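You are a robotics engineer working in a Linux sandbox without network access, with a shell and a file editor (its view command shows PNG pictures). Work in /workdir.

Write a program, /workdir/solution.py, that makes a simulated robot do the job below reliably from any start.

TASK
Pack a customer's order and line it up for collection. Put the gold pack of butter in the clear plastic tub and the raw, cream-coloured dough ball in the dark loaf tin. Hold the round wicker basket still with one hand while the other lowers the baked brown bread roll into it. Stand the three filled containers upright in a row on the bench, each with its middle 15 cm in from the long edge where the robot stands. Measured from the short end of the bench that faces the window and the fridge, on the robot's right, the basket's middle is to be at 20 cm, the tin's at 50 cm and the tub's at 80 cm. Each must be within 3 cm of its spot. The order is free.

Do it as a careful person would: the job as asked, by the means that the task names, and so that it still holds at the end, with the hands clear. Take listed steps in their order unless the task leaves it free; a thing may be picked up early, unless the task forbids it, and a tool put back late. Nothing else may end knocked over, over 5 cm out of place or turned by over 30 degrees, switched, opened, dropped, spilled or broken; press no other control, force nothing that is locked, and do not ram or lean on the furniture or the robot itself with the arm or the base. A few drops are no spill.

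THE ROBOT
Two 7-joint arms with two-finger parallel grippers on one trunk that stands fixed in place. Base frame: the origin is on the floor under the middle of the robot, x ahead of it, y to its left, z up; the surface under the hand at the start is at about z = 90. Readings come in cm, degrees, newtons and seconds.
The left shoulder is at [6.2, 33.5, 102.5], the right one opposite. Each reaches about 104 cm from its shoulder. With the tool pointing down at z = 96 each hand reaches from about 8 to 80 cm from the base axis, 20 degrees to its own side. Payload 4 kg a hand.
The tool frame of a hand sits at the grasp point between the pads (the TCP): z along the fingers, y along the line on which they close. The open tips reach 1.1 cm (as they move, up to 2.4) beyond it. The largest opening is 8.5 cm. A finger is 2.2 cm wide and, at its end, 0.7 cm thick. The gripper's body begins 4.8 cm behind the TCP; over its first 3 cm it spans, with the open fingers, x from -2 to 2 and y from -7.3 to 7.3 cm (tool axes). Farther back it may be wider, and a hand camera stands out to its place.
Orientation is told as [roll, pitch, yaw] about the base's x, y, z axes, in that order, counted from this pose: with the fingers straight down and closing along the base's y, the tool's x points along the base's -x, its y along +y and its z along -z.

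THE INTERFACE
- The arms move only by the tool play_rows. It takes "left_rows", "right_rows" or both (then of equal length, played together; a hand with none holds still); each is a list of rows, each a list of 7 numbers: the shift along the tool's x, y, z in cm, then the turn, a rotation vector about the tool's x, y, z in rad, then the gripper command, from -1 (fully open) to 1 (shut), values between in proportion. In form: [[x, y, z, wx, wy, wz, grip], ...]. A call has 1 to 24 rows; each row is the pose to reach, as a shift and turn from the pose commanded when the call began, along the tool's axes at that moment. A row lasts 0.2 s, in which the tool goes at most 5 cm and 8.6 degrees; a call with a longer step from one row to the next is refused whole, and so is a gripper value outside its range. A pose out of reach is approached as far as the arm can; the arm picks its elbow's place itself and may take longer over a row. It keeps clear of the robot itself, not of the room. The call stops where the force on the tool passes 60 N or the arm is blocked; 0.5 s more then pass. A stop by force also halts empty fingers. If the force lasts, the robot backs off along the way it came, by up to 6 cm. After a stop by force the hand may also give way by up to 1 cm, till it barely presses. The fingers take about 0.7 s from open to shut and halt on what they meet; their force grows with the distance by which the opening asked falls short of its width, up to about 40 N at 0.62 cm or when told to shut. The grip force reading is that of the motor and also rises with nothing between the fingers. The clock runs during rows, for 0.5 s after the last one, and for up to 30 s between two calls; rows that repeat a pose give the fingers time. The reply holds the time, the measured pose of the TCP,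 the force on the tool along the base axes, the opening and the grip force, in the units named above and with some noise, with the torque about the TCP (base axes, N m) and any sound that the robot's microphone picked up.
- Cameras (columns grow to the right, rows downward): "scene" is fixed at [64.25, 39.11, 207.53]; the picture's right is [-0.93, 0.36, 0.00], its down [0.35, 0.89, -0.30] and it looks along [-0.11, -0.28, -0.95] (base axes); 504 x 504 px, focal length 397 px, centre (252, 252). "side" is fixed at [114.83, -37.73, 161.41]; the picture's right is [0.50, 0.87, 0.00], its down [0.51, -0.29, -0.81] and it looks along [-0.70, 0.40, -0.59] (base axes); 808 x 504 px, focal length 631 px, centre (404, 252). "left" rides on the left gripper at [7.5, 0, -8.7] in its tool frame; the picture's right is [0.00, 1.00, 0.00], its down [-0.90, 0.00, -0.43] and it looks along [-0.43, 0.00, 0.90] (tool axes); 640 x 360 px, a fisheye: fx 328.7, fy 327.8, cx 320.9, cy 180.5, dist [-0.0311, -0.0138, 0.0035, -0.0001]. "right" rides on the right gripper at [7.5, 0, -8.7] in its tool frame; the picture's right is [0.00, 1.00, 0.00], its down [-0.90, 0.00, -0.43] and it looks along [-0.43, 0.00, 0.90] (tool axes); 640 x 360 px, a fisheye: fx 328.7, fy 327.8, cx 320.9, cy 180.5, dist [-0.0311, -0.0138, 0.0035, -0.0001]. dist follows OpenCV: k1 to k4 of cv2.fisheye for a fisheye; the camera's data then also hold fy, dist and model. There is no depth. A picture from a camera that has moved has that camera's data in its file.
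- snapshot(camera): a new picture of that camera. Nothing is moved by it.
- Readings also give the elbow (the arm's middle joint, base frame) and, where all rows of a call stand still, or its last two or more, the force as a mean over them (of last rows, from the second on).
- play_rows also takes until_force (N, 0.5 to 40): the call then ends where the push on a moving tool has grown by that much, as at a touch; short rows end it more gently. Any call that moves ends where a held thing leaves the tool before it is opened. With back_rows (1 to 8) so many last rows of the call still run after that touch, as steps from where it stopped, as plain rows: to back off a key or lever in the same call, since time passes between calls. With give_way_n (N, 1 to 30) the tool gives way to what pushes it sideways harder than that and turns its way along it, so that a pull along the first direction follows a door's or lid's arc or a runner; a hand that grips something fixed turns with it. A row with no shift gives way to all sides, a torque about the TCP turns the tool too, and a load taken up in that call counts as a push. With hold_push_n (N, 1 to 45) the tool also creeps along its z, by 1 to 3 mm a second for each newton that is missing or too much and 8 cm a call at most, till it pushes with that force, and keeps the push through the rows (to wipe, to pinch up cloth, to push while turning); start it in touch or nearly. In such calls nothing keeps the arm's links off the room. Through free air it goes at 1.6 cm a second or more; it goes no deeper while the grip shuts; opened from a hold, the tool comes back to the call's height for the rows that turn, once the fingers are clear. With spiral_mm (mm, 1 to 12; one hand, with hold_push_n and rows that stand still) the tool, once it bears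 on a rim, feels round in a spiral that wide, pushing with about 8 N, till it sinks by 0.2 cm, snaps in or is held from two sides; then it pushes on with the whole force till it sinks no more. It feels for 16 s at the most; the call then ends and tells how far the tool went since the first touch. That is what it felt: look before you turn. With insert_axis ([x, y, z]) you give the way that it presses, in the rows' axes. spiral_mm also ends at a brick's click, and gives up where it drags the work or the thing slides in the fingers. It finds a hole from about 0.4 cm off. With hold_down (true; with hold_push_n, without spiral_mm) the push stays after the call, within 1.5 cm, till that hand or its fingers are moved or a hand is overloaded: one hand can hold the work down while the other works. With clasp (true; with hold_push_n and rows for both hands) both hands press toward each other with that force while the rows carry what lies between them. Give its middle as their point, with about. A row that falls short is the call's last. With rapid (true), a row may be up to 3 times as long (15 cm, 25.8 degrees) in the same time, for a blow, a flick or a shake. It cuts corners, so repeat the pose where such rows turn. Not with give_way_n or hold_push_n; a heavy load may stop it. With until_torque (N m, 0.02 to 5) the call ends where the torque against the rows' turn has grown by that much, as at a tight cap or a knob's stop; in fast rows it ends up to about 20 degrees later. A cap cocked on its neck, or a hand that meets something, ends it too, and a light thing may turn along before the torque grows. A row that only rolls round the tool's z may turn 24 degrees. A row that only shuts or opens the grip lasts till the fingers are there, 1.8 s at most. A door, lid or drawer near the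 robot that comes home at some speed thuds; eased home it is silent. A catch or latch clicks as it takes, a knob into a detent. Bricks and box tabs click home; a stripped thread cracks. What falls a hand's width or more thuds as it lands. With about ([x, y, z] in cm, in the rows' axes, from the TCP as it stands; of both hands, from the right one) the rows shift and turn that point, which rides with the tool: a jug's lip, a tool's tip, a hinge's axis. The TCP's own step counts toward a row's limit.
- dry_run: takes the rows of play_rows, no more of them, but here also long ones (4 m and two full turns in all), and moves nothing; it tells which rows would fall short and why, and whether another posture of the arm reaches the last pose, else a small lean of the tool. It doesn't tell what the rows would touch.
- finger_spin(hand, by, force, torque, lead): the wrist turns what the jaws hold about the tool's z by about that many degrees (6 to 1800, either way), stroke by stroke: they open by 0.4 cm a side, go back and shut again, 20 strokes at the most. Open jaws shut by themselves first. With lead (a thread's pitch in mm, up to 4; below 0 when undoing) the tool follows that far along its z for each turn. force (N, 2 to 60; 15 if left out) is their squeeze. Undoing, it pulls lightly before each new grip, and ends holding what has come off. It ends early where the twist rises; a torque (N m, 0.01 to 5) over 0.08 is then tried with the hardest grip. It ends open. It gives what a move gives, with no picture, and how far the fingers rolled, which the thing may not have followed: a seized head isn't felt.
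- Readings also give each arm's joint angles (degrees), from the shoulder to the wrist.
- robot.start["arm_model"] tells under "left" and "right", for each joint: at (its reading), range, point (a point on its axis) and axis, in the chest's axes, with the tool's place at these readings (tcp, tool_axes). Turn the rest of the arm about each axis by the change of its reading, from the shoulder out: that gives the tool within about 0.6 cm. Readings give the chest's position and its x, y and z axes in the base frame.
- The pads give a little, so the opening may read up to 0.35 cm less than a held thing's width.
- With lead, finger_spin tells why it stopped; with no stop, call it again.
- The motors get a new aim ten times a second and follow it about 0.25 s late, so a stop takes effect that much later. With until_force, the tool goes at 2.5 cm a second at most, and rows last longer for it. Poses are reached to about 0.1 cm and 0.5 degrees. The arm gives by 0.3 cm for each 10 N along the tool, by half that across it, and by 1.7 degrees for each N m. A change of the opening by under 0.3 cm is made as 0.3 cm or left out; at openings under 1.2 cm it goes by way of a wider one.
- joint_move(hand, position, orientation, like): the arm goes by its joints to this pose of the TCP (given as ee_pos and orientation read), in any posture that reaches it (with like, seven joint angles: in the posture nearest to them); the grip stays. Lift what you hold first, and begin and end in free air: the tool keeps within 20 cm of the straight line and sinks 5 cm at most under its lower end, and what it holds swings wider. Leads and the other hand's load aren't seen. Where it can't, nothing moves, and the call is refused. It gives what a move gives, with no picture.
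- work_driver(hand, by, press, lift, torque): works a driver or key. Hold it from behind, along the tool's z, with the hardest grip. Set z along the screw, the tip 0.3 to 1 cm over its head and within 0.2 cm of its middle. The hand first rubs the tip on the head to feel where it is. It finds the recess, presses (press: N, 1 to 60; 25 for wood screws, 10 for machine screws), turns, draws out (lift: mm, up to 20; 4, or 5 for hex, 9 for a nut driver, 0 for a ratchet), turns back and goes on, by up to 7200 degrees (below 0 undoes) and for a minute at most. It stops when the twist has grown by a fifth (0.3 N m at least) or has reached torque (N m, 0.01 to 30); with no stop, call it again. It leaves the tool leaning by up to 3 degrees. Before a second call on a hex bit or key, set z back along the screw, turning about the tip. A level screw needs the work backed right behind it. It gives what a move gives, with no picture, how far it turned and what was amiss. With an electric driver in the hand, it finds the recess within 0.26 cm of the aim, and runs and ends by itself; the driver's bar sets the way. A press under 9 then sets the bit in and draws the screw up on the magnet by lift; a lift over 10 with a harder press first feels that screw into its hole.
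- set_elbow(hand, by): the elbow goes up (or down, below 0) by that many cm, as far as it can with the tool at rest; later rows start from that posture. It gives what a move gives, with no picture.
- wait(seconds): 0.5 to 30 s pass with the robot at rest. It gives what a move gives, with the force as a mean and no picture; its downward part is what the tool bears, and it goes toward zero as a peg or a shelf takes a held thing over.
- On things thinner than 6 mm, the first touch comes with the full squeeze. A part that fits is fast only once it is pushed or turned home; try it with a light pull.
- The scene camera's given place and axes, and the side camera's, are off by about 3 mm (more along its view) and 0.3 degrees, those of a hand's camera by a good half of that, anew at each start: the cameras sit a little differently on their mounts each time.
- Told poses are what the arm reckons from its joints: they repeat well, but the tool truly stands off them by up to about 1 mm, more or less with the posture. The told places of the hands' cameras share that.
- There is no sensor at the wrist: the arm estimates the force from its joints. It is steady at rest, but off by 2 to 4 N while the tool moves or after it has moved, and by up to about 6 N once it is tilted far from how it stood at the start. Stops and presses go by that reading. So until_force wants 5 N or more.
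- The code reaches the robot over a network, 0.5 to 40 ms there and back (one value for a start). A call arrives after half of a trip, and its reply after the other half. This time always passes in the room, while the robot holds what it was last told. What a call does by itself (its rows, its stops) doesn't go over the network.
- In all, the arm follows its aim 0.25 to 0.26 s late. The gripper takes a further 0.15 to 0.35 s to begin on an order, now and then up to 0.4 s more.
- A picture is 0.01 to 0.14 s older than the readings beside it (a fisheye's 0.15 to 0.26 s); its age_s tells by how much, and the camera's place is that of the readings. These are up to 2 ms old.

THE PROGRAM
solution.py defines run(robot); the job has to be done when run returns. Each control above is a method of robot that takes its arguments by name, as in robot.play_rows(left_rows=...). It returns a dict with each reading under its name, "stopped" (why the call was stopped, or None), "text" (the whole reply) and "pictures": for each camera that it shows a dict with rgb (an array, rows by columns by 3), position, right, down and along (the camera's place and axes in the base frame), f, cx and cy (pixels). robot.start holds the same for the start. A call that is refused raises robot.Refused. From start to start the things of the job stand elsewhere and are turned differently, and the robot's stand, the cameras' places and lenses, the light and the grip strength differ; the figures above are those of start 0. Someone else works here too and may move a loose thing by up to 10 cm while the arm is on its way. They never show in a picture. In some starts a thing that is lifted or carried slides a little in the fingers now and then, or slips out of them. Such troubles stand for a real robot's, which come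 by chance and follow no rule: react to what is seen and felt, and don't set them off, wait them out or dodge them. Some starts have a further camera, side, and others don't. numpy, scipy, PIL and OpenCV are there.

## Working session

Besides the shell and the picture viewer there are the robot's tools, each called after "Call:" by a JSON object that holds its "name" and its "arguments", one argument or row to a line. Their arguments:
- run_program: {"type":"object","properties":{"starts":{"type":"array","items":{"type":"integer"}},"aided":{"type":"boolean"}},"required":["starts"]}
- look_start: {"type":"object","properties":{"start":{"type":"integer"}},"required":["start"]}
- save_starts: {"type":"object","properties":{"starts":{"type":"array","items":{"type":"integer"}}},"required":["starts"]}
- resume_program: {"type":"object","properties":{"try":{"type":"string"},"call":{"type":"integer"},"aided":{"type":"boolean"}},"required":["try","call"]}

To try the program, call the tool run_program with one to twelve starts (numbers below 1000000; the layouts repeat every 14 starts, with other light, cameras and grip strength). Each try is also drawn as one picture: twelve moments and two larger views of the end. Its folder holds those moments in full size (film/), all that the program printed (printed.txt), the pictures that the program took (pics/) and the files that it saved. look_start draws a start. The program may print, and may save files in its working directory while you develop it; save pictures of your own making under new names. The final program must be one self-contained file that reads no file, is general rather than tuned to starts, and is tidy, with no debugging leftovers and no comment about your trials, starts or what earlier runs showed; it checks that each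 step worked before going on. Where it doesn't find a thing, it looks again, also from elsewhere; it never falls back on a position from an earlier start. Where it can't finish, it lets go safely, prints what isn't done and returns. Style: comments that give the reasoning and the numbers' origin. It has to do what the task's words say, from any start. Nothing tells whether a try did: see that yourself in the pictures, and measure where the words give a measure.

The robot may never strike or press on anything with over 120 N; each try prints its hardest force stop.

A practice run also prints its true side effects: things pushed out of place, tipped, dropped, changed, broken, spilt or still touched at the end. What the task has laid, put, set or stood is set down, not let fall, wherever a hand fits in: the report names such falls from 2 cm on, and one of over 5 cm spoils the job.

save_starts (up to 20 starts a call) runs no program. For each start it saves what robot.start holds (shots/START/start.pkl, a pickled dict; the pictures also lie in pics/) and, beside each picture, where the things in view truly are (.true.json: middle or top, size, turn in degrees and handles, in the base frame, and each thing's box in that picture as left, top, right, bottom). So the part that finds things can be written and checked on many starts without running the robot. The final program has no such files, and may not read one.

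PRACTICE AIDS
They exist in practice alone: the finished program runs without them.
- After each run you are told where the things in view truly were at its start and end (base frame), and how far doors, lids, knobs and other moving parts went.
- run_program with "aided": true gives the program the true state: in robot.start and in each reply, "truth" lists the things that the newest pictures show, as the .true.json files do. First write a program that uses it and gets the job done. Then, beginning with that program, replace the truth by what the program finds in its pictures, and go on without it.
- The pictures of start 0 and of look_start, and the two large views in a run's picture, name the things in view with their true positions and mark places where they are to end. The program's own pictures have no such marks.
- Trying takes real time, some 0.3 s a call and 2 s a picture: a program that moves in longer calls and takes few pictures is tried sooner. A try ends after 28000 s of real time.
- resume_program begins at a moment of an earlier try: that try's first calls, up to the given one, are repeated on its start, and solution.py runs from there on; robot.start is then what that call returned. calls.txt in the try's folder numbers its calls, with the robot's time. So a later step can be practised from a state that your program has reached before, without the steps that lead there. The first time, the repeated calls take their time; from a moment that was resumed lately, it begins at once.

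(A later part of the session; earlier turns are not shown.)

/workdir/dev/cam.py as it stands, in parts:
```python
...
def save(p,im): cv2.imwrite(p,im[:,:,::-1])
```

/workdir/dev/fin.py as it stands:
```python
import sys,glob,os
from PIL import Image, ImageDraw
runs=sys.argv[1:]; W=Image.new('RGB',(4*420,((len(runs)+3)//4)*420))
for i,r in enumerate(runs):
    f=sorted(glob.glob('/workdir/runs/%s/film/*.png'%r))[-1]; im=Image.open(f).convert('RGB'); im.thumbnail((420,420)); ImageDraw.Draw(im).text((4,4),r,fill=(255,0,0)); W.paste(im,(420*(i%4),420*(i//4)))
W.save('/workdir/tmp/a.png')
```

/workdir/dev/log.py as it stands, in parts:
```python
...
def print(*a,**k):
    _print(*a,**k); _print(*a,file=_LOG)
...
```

View /workdir/tmp/a.png

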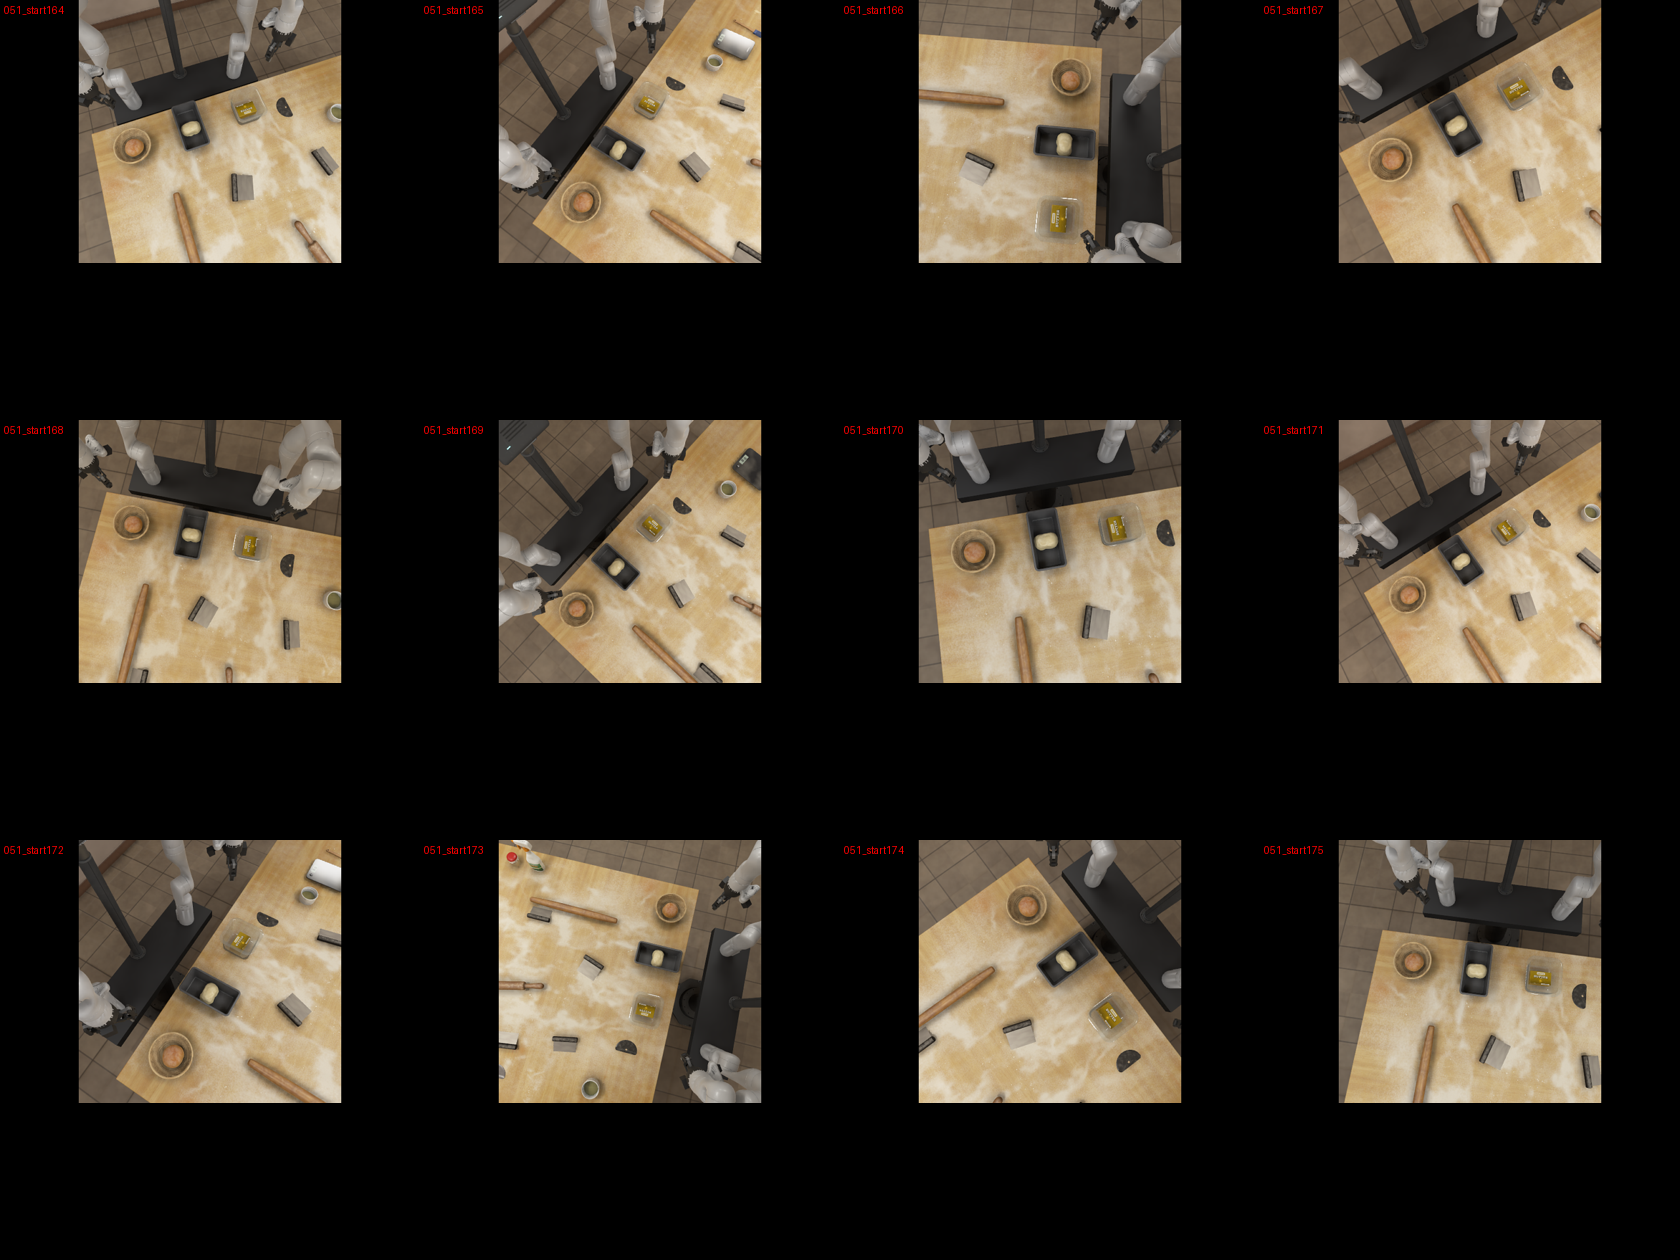

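View /workdir/runs/051_start166/film.png

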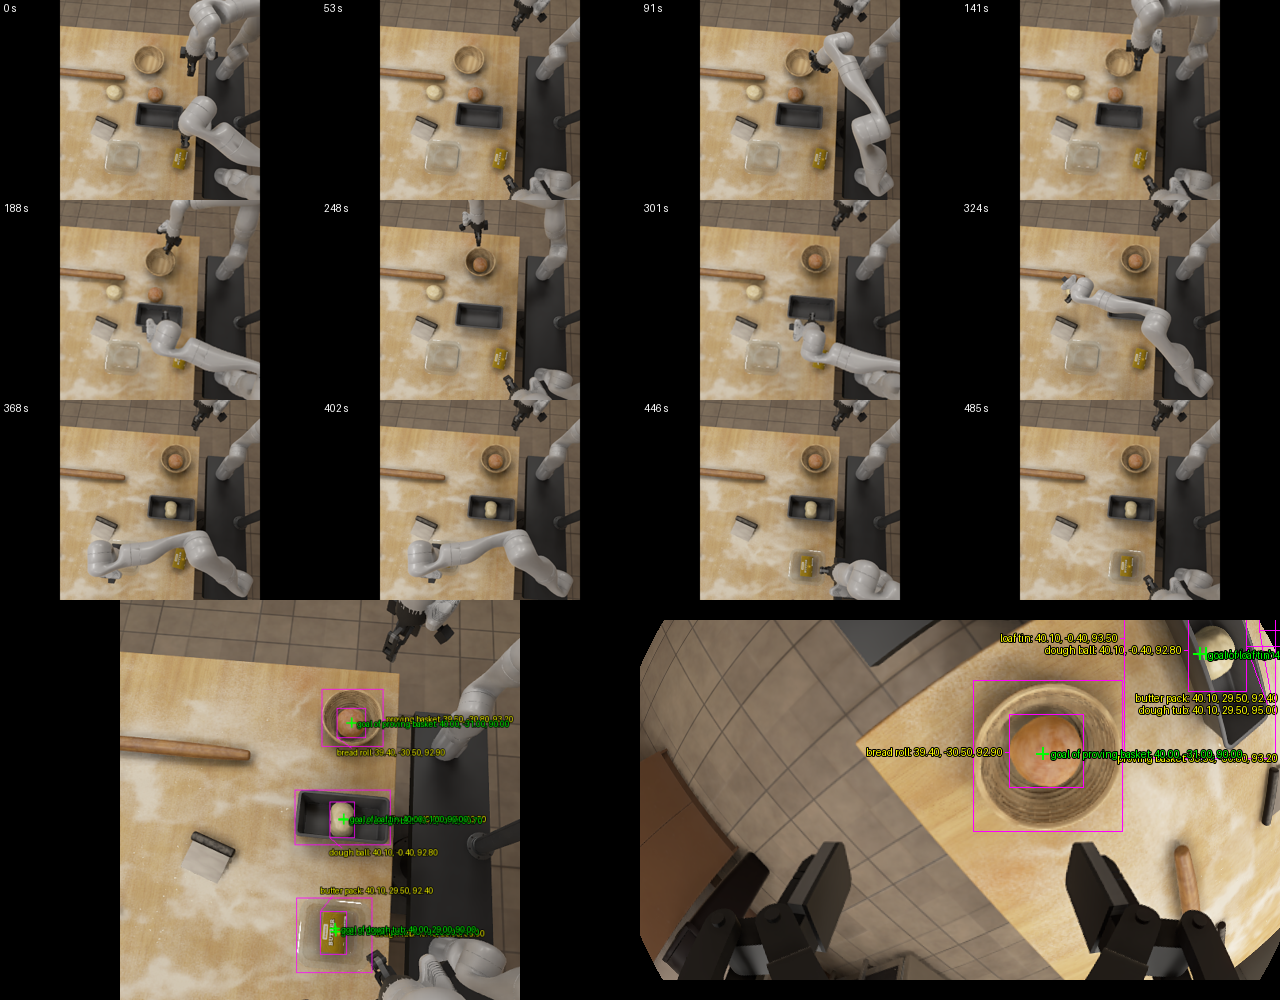

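Call:
{"name": "run_program", "arguments": {
  "starts": [176,177,178,179,180,181,182,183,184,185,186,187]
}}

```text
start 176: the program ran to its end; ended at 372 s after 251 calls; force stops 0; side effects: none; picture: runs/052_start176/film.png
truly, at the start (base frame, cm): butter pack middle [64.1, 34.6, 92.0], turned 179.0 degrees; dough tub middle [62.0, 22.0, 95.0], turned 180.0 degrees; bench top top [91.0, 48.0, 90.0], turned 180.0 degrees; dough ball middle [73.2, -12.9, 92.1]; loaf tin middle [44.7, 0.8, 93.5], turned 180.0 degrees; proving basket middle [55.2, -18.0, 93.2], turned -165.0 degrees; bread roll middle [37.0, -24.6, 92.3]; bowl scraper middle [45.0, 44.7, 90.2], turned 180.0 degrees; ramekin middle [58.0, 69.0, 92.3], turned 180.0 degrees; kitchen scale tare button middle [53.9, 84.5, 91.9], slid to -0.0 (shut 0.0, open 0.2)
truly, at the end (base frame, cm): butter pack middle [40.2, 23.6, 92.4], turned 91.0 degrees; dough tub middle [40.3, 23.9, 95.0], turned -180.0 degrees; bench top top [91.0, 48.0, 90.0], turned 180.0 degrees; dough ball middle [40.2, -6.4, 92.8]; loaf tin middle [40.3, -6.4, 93.5], turned 180.0 degrees; proving basket middle [40.5, -35.7, 93.2], turned -159.0 degrees; bread roll middle [40.4, -36.1, 92.9]; bowl scraper middle [45.0, 44.7, 90.2], turned 180.0 degrees
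truly, parts that move: kitchen scale tare button slides from 0 (shut) to 2 (open) mm: -0 at the start, -0 to -0 on the way, -0 at the end

start 177: the program ran to its end; ended at 351 s after 244 calls; force stops 0; side effects: none; picture: runs/052_start177/film.png
truly, at the start (base frame, cm): butter pack middle [63.5, 41.4, 92.0], turned 144.0 degrees; dough tub middle [67.2, 23.1, 95.0], turned -99.0 degrees; bench top top [96.0, 43.0, 90.0], turned 180.0 degrees; dough ball middle [78.2, -17.9, 92.1]; loaf tin middle [56.8, -7.2, 93.5], turned 180.0 degrees; proving basket middle [61.1, -28.1, 93.2], turned 90.0 degrees; bread roll middle [40.3, -32.3, 92.3]; bowl scraper middle [50.0, 39.7, 90.2], turned 180.0 degrees
truly, at the end (base frame, cm): butter pack middle [45.1, 18.9, 92.4], turned -180.0 degrees; dough tub middle [45.0, 18.8, 95.0], turned -90.0 degrees; bench top top [96.0, 43.0, 90.0], turned 180.0 degrees; dough ball middle [45.2, -11.0, 92.9]; loaf tin middle [45.0, -11.1, 93.5], turned -180.0 degrees; proving basket middle [44.9, -40.9, 93.2], turned 92.0 degrees; bread roll middle [45.1, -41.3, 92.9]; bowl scraper middle [50.0, 39.7, 90.2], turned 180.0 degrees

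start 178: the program ran to its end; ended at 357 s after 247 calls; force stops 0; side effects: none; picture: runs/052_start178/film.png
truly, at the start (base frame, cm): butter pack middle [30.6, 15.9, 92.0], turned -123.0 degrees; dough tub middle [63.8, 30.4, 95.0], turned -44.0 degrees; bench top top [91.0, 48.0, 90.0], turned 180.0 degrees; dough ball middle [73.2, -12.9, 92.1]; loaf tin middle [48.0, -7.2, 93.5], turned 180.0 degrees; proving basket middle [57.0, -28.0, 93.2], turned 180.0 degrees; bread roll middle [36.1, -32.4, 92.3]
truly, at the end (base frame, cm): butter pack middle [39.6, 24.6, 92.4], turned -88.0 degrees; dough tub middle [39.7, 24.5, 95.0], turned 0.0 degrees; bench top top [91.0, 48.0, 90.0], turned 180.0 degrees; dough ball middle [39.8, -5.5, 92.8]; loaf tin middle [39.8, -5.6, 93.5], turned -180.0 degrees; proving basket middle [39.4, -35.6, 93.2], turned 179.0 degrees; bread roll middle [39.4, -35.6, 92.9]; bowl scraper middle [45.0, 44.7, 90.2], turned 180.0 degrees

start 179: the program ran to its end; ended at 402 s after 268 calls; force stops 0; side effects: none; picture: runs/052_start179/film.png
truly, at the start (base frame, cm): butter pack middle [30.8, 17.4, 92.0], turned 68.0 degrees; dough tub middle [66.3, 30.5, 95.0], turned 130.0 degrees; bench top top [91.0, 48.0, 90.0], turned 180.0 degrees; dough ball middle [73.2, -12.9, 92.1]; loaf tin middle [51.0, -6.4, 93.5], turned 180.0 degrees; proving basket middle [54.9, -27.9, 93.2], turned 107.0 degrees; bread roll middle [32.2, -26.2, 92.3]; bowl scraper middle [45.0, 44.7, 90.2], turned 180.0 degrees
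truly, at the end (base frame, cm): butter pack middle [40.1, 24.8, 92.4], turned -4.0 degrees; dough tub middle [40.1, 25.0, 95.0], turned 90.0 degrees; bench top top [91.0, 48.0, 90.0], turned 180.0 degrees; dough ball middle [40.7, -5.0, 92.8]; loaf tin middle [40.2, -5.1, 93.5], turned 180.0 degrees; proving basket middle [39.5, -34.9, 93.2], turned 104.0 degrees; bread roll middle [40.0, -34.6, 92.9]; bowl scraper middle [45.0, 44.7, 90.2], turned 180.0 degrees
Trying anew: there is no room to take the dough as planned.

start 180: the program ran to its end; ended at 373 s after 253 calls; force stops 0; side effects: none; picture: runs/052_start180/film.png
truly, at the start (base frame, cm): butter pack middle [33.4, 25.2, 92.0], turned -99.0 degrees; dough tub middle [62.0, 27.0, 95.0], turned 180.0 degrees; bench top top [91.0, 53.0, 90.0], turned 180.0 degrees; dough ball middle [73.2, -7.9, 92.1]; loaf tin middle [46.2, 4.3, 93.5], turned 180.0 degrees; proving basket middle [55.2, -28.8, 93.2], turned 86.0 degrees; bread roll middle [49.5, -8.8, 92.3]
truly, at the end (base frame, cm): butter pack middle [39.6, 29.2, 92.4], turned -90.0 degrees; dough tub middle [39.7, 29.2, 95.0], turned 180.0 degrees; bench top top [91.0, 53.0, 90.0], turned 180.0 degrees; dough ball middle [40.0, -0.7, 92.9]; loaf tin middle [40.0, -0.8, 93.5], turned 180.0 degrees; proving basket middle [40.1, -30.5, 93.2], turned 87.0 degrees; bread roll middle [40.0, -30.5, 92.9]; bowl scraper middle [45.0, 49.7, 90.2], turned 180.0 degrees

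start 181: the program ran to its end; ended at 362 s after 250 calls; force stops 0; side effects: none; picture: runs/052_start181/film.png
truly, at the start (base frame, cm): butter pack middle [51.9, 28.0, 92.0], turned 113.0 degrees; dough tub middle [67.0, 22.0, 95.0], turned 180.0 degrees; dough ball middle [78.2, -12.9, 92.1]; loaf tin middle [57.1, -17.8, 93.5], turned 180.0 degrees; proving basket middle [60.0, -37.7, 93.2], turned 88.0 degrees; bread roll middle [38.4, -37.3, 92.3]
truly, at the end (base frame, cm): butter pack middle [44.7, 23.8, 92.4], turned 91.0 degrees; dough tub middle [44.7, 23.9, 95.0], turned 180.0 degrees; bench top top [96.0, 48.0, 90.0], turned 180.0 degrees; dough ball middle [44.7, -6.2, 92.8]; loaf tin middle [44.8, -6.2, 93.5], turned 180.0 degrees; proving basket middle [44.9, -35.4, 93.2], turned 95.0 degrees; bread roll middle [45.3, -35.8, 92.9]; bowl scraper middle [50.0, 44.7, 90.2], turned 180.0 degrees

start 182: the program ran to its end; ended at 350 s after 246 calls; force stops 0; side effects: none; picture: runs/052_start182/film.png
truly, at the start (base frame, cm): butter pack middle [47.1, 59.6, 92.0], turned 167.0 degrees; dough tub middle [63.3, 31.8, 95.0], turned -91.0 degrees; bench top top [91.0, 53.0, 90.0], turned 180.0 degrees; dough ball middle [73.2, -7.9, 92.1]; loaf tin middle [52.5, -2.7, 93.5], turned 180.0 degrees; proving basket middle [57.0, -23.0, 93.2], turned 180.0 degrees; bread roll middle [39.7, -31.1, 92.3]
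truly, at the end (base frame, cm): butter pack middle [39.8, 29.5, 92.4], turned 177.0 degrees; dough tub middle [39.7, 29.5, 95.0], turned -90.0 degrees; bench top top [91.0, 53.0, 90.0], turned 180.0 degrees; dough ball middle [40.3, -0.2, 92.8]; loaf tin middle [40.0, -0.3, 93.5], turned -180.0 degrees; proving basket middle [39.4, -30.3, 93.2], turned -178.0 degrees; bread roll middle [39.8, -30.4, 92.9]; bowl scraper middle [45.0, 49.7, 90.2], turned 180.0 degrees
truly, parts that move: kitchen scale tare button slides from 0 (shut) to 2 (open) mm: -0 at the start, -0 to -0 on the way, -0 at the end

start 183: the program ran to its end; ended at 362 s after 249 calls; force stops 0; side effects: none; picture: runs/052_start183/film.png
truly, at the start (base frame, cm): butter pack middle [42.6, 50.6, 92.0], turned 84.0 degrees; dough tub middle [62.5, 22.4, 95.0], turned 106.0 degrees; bench top top [91.0, 43.0, 90.0], turned 180.0 degrees; dough ball middle [73.2, -17.9, 92.1]; loaf tin middle [46.9, -9.8, 93.5], turned 180.0 degrees; proving basket middle [55.3, -33.4, 93.2], turned 91.0 degrees; bread roll middle [36.6, -34.2, 92.3]; bowl scraper middle [45.0, 39.7, 90.2], turned 180.0 degrees
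truly, at the end (base frame, cm): butter pack middle [40.0, 19.5, 92.4], turned -1.0 degrees; dough tub middle [39.8, 19.6, 95.0], turned 90.0 degrees; bench top top [91.0, 43.0, 90.0], turned 180.0 degrees; dough ball middle [40.1, -10.5, 92.9]; loaf tin middle [40.0, -10.6, 93.5], turned 180.0 degrees; proving basket middle [39.7, -40.4, 93.2], turned 93.0 degrees; bread roll middle [39.5, -40.9, 92.9]; bowl scraper middle [45.0, 39.7, 90.2], turned 180.0 degrees
truly, parts that move: kitchen scale tare button slides from 0 (shut) to 2 (open) mm: -0 at the start, -0 to -0 on the way, -0 at the end

start 184: the program ran to its end; ended at 460 s after 326 calls; force stops 0; side effects: none; picture: runs/052_start184/film.png
truly, at the start (base frame, cm): butter pack middle [53.2, 34.6, 92.0], turned -170.0 degrees; dough tub middle [65.3, 16.6, 95.0], turned 78.0 degrees; dough ball middle [83.2, -12.9, 92.1]; loaf tin middle [57.0, -2.0, 93.5], turned 180.0 degrees; proving basket middle [60.9, -30.7, 93.2], turned -166.0 degrees; bread roll middle [42.1, -31.1, 92.3]
truly, at the end (base frame, cm): butter pack middle [49.9, 24.4, 92.4], turned -180.0 degrees; dough tub middle [50.0, 24.4, 95.0], turned 91.0 degrees; dough ball middle [50.0, -5.7, 92.9]; loaf tin middle [50.1, -5.7, 93.5], turned 180.0 degrees; proving basket middle [50.5, -35.5, 93.2], turned -161.0 degrees; bread roll middle [50.1, -35.8, 92.9]; bowl scraper middle [55.0, 44.7, 90.2], turned 180.0 degrees
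Trying anew: stopped in row 8 (left hand): the held thing left the tool; the commanded pose is now the measured one.
Trying anew: stopped in row 5 (left hand): the held thing left the tool; the commanded pose is now the measured one.

start 185: the program ran to its end; ended at 383 s after 253 calls; force stops 0; side effects: none; picture: runs/052_start185/film.png
truly, at the start (base frame, cm): butter pack middle [42.2, 19.0, 92.0], turned 111.0 degrees; dough tub middle [64.5, 31.5, 95.0], turned -92.0 degrees; dough ball middle [78.2, -12.9, 92.1]; loaf tin middle [52.0, -2.9, 93.5], turned 180.0 degrees; proving basket middle [61.0, -20.4, 93.2], turned -4.0 degrees; bread roll middle [37.7, -34.2, 92.3]; bowl scraper middle [50.0, 44.7, 90.2], turned 180.0 degrees
truly, at the end (base frame, cm): butter pack middle [45.0, 24.2, 92.4], turned 178.0 degrees; dough tub middle [45.0, 24.2, 95.0], turned -90.0 degrees; bench top top [96.0, 48.0, 90.0], turned 180.0 degrees; dough ball middle [45.0, -5.8, 92.8]; loaf tin middle [45.1, -5.7, 93.5], turned 180.0 degrees; proving basket middle [44.6, -35.4, 93.2], turned -1.0 degrees; bread roll middle [44.9, -35.3, 92.9]; bowl scraper middle [50.0, 44.7, 90.2], turned 180.0 degrees

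start 186: the program ran to its end; ended at 381 s after 252 calls; force stops 0; side effects: none; picture: runs/052_start186/film.png
truly, at the start (base frame, cm): butter pack middle [45.4, 35.1, 92.0], turned 135.0 degrees; dough tub middle [66.2, 26.2, 95.0], turned -4.0 degrees; bench top top [96.0, 48.0, 90.0], turned 180.0 degrees; dough ball middle [78.2, -12.9, 92.1]; loaf tin middle [54.8, -1.1, 93.5], turned 180.0 degrees; proving basket middle [57.4, -25.2, 93.2], turned 166.0 degrees; bread roll middle [36.1, -39.9, 92.3]
truly, at the end (base frame, cm): butter pack middle [44.8, 24.4, 92.4], turned 90.0 degrees; dough tub middle [45.0, 24.2, 95.0], turned 0.0 degrees; bench top top [96.0, 48.0, 90.0], turned 180.0 degrees; dough ball middle [45.0, -5.7, 92.8]; loaf tin middle [44.9, -5.7, 93.5], turned 180.0 degrees; proving basket middle [45.0, -35.5, 93.2], turned 163.0 degrees; bread roll middle [45.4, -35.4, 92.9]; bowl scraper middle [50.0, 44.7, 90.2], turned 180.0 degrees

start 187: the program ran to its end; ended at 403 s after 269 calls; force stops 0; side effects: none; picture: runs/052_start187/film.png
truly, at the start (base frame, cm): butter pack middle [46.0, 49.4, 92.0], turned -6.0 degrees; dough tub middle [70.4, 24.5, 95.0], turned 67.0 degrees; bench top top [101.0, 43.0, 90.0], turned 180.0 degrees; dough ball middle [83.2, -17.9, 92.1]; loaf tin middle [53.7, -0.3, 93.5], turned 180.0 degrees; proving basket middle [62.3, -31.4, 93.2], turned -164.0 degrees; bread roll middle [40.0, -46.6, 92.3]; bowl scraper middle [55.0, 39.7, 90.2], turned 180.0 degrees
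truly, at the end (base frame, cm): butter pack middle [49.9, 19.3, 92.4], turned 0.0 degrees; dough tub middle [49.8, 19.4, 95.0], turned 90.0 degrees; bench top top [101.0, 43.0, 90.0], turned 180.0 degrees; dough ball middle [49.7, -10.9, 92.8]; loaf tin middle [49.8, -10.9, 93.5], turned 180.0 degrees; proving basket middle [49.9, -40.9, 93.2], turned -164.0 degrees; bread roll middle [49.6, -41.1, 92.9]; bowl scraper middle [55.0, 39.7, 90.2], turned 180.0 degrees
truly, parts that move: kitchen scale tare button slides from 0 (shut) to 2 (open) mm: -0 at the start, -0 to -0 on the way, -0 at the end
Trying anew: the tin stands otherwise than was planned for.
```

```bash
cd /workdir; cmp solution.py tmp/final_e.py && echo "solution.py is the tested version"; python3 - <<'EOF'
import numpy as np
# start: spots' x, tin spot's y; end places of tub, tin, basket
D={164:(40,-6,(40.2,24.4),(40.1,-5.9),(40.4,-35.5)),165:(40,-6,(39.9,24.3),(39.8,-5.9),(39.4,-35.7)),166:(40,-1,(40.1,29.5),(40.1,-.4),(39.5,-30.8)),
167:(45,-6,(44.9,24),(45.2,-5.9),(44.4,-35.9)),168:(40,-1,(39.8,29.3),(39.8,-.5),(40.2,-31.1)),169:(40,-11,(40.2,19.6),(40.4,-10.1),(40.1,-40.1)),
170:(50,-6,(49.9,24),(49.9,-6.1),(49.3,-35.9)),171:(45,-6,(45,24.3),(45.3,-5.6),(44.7,-36.2)),172:(45,-6,(44.9,24.2),(45.1,-5.6),(45.1,-36.3)),
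173:(50,-11,(50,18.3),(50.2,-11.5),(49.7,-41.7)),174:(45,-6,(44.9,24.3),(45.2,-5.8),(45,-35.6)),175:(50,-11,(49.9,19.7),(50.1,-10.5),(49.9,-40.7)),
176:(40,-6,(40.3,23.9),(40.3,-6.4),(40.5,-35.7)),177:(45,-11,(45,18.8),(45,-11.1),(44.9,-40.9)),178:(40,-6,(39.7,24.5),(39.8,-5.6),(39.4,-35.6)),
179:(40,-6,(40.1,25),(40.2,-5.1),(39.5,-34.9)),180:(40,-1,(39.7,29.2),(40,-.8),(40.1,-30.5)),181:(45,-6,(44.7,23.9),(44.8,-6.2),(44.9,-35.4)),
182:(40,-1,(39.7,29.5),(40,-.3),(39.4,-30.3)),183:(40,-11,(39.8,19.6),(40,-10.6),(39.7,-40.4)),184:(50,-6,(50,24.4),(50.1,-5.7),(50.5,-35.5)),
185:(45,-6,(45,24.2),(45.1,-5.7),(44.6,-35.4)),186:(45,-6,(45,24.2),(44.9,-5.7),(45,-35.5)),187:(50,-11,(49.8,19.4),(49.8,-10.9),(49.9,-40.9))}
e=[np.hypot(p[0]-x,p[1]-y-d) for x,y,*P in D.values() for p,d in zip(P,(30,0,-30))]
print(len(D),'worst %.2f mean %.2f'%(max(e),np.mean(e)))
EOF
grep -h "Trying" runs/051_*/printed.txt runs/052_*/printed.txt | sort | uniq -c
python3 - <<'EOF'
from PIL import Image, ImageDraw
import glob,os
rows=[]
for r,lo in (('051_start165',150),('052_start184',150)):
    rows+= [(r,p) for p in sorted(glob.glob(f'/workdir/runs/{r}/pics/*_left.png')) if int(os.path.basename(p)[:3])>=lo]
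n=len(rows); W=Image.new('RGB',(8*213,((n+7)//8)*120))
for i,(r,p) in enumerate(rows):
    im=Image.open(p).convert('RGB').resize((213,120)); ImageDraw.Draw(im).text((3,3),r[-3:]+' '+os.path.basename(p)[:3],fill=(255,0,0)); W.paste(im,(213*(i%8),120*(i//8)))
W.save('/workdir/tmp/b.png')
EOF
cd dev; python3 fin.py $(cd ../runs; ls -d 052_*)
```

```text
solution.py is the tested version
24 worst 1.21 mean 0.47
      1 Trying anew: stopped in row 10 (left hand): the held thing left the tool; the commanded pose is now the measured one.
      1 Trying anew: stopped in row 5 (left hand): the held thing left the tool; the commanded pose is now the measured one.
      1 Trying anew: stopped in row 8 (left hand): the held thing left the tool; the commanded pose is now the measured one.
      1 Trying anew: the basket stands otherwise than was planned for.
      1 Trying anew: the butter stands otherwise than was planned for.
      1 Trying anew: the right hand doesn't get to its pose.
      2 Trying anew: the tin stands otherwise than was planned for.
      1 Trying anew: the tub stands otherwise than was planned for.
      2 Trying anew: there is no room to take the dough as planned.
```

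View /workdir/tmp/a.png

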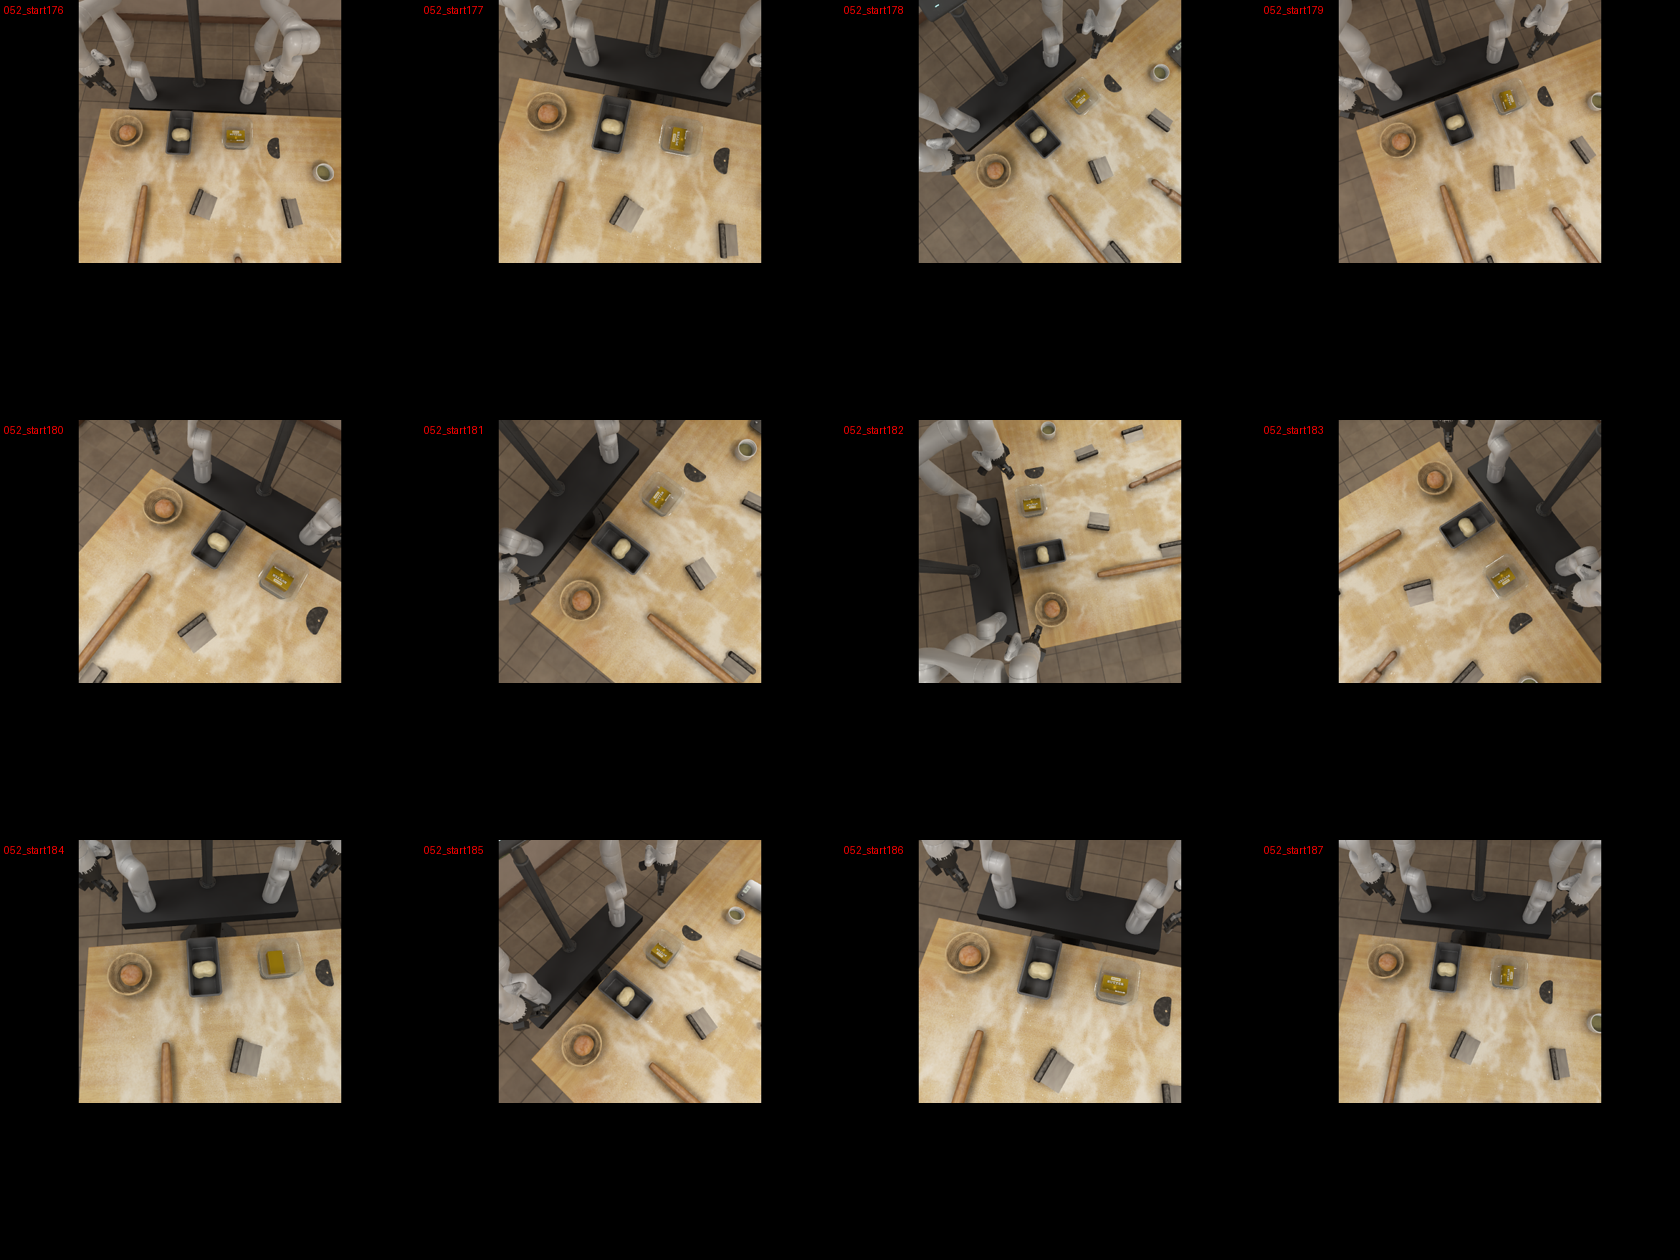

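View /workdir/tmp/b.png

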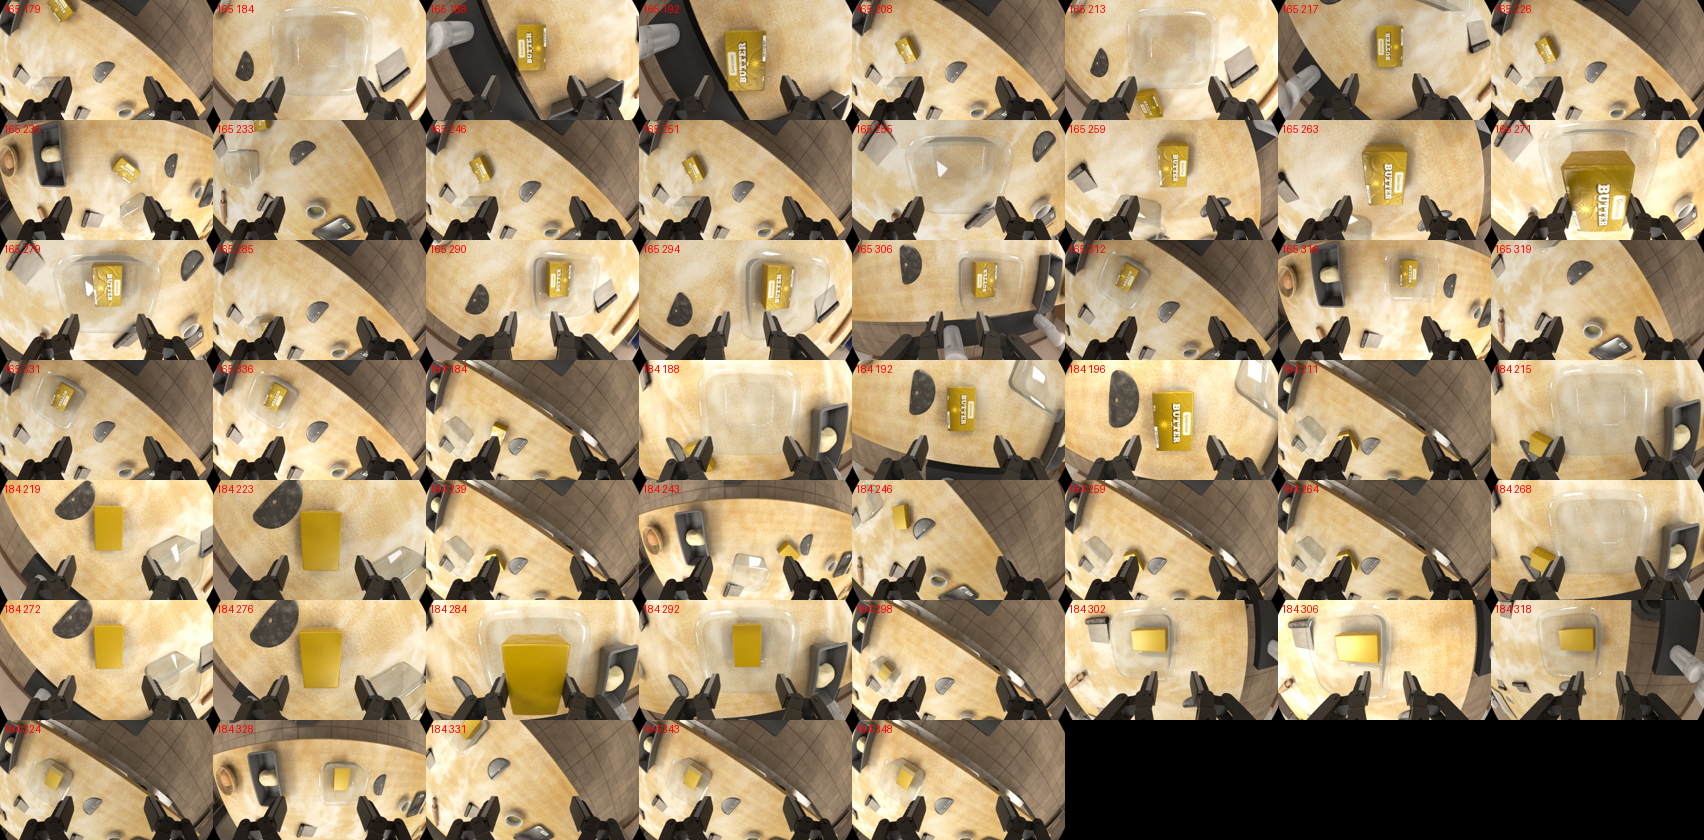

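```bash
cd /workdir && cmp solution.py tmp/final_e.py && echo same && python3 -m py_compile solution.py && wc -l solution.py && grep -nE "open\(|pickle|truth|imread|imwrite|np\.load|np\.save" solution.py | head
```

```text
same
1594 solution.py
```

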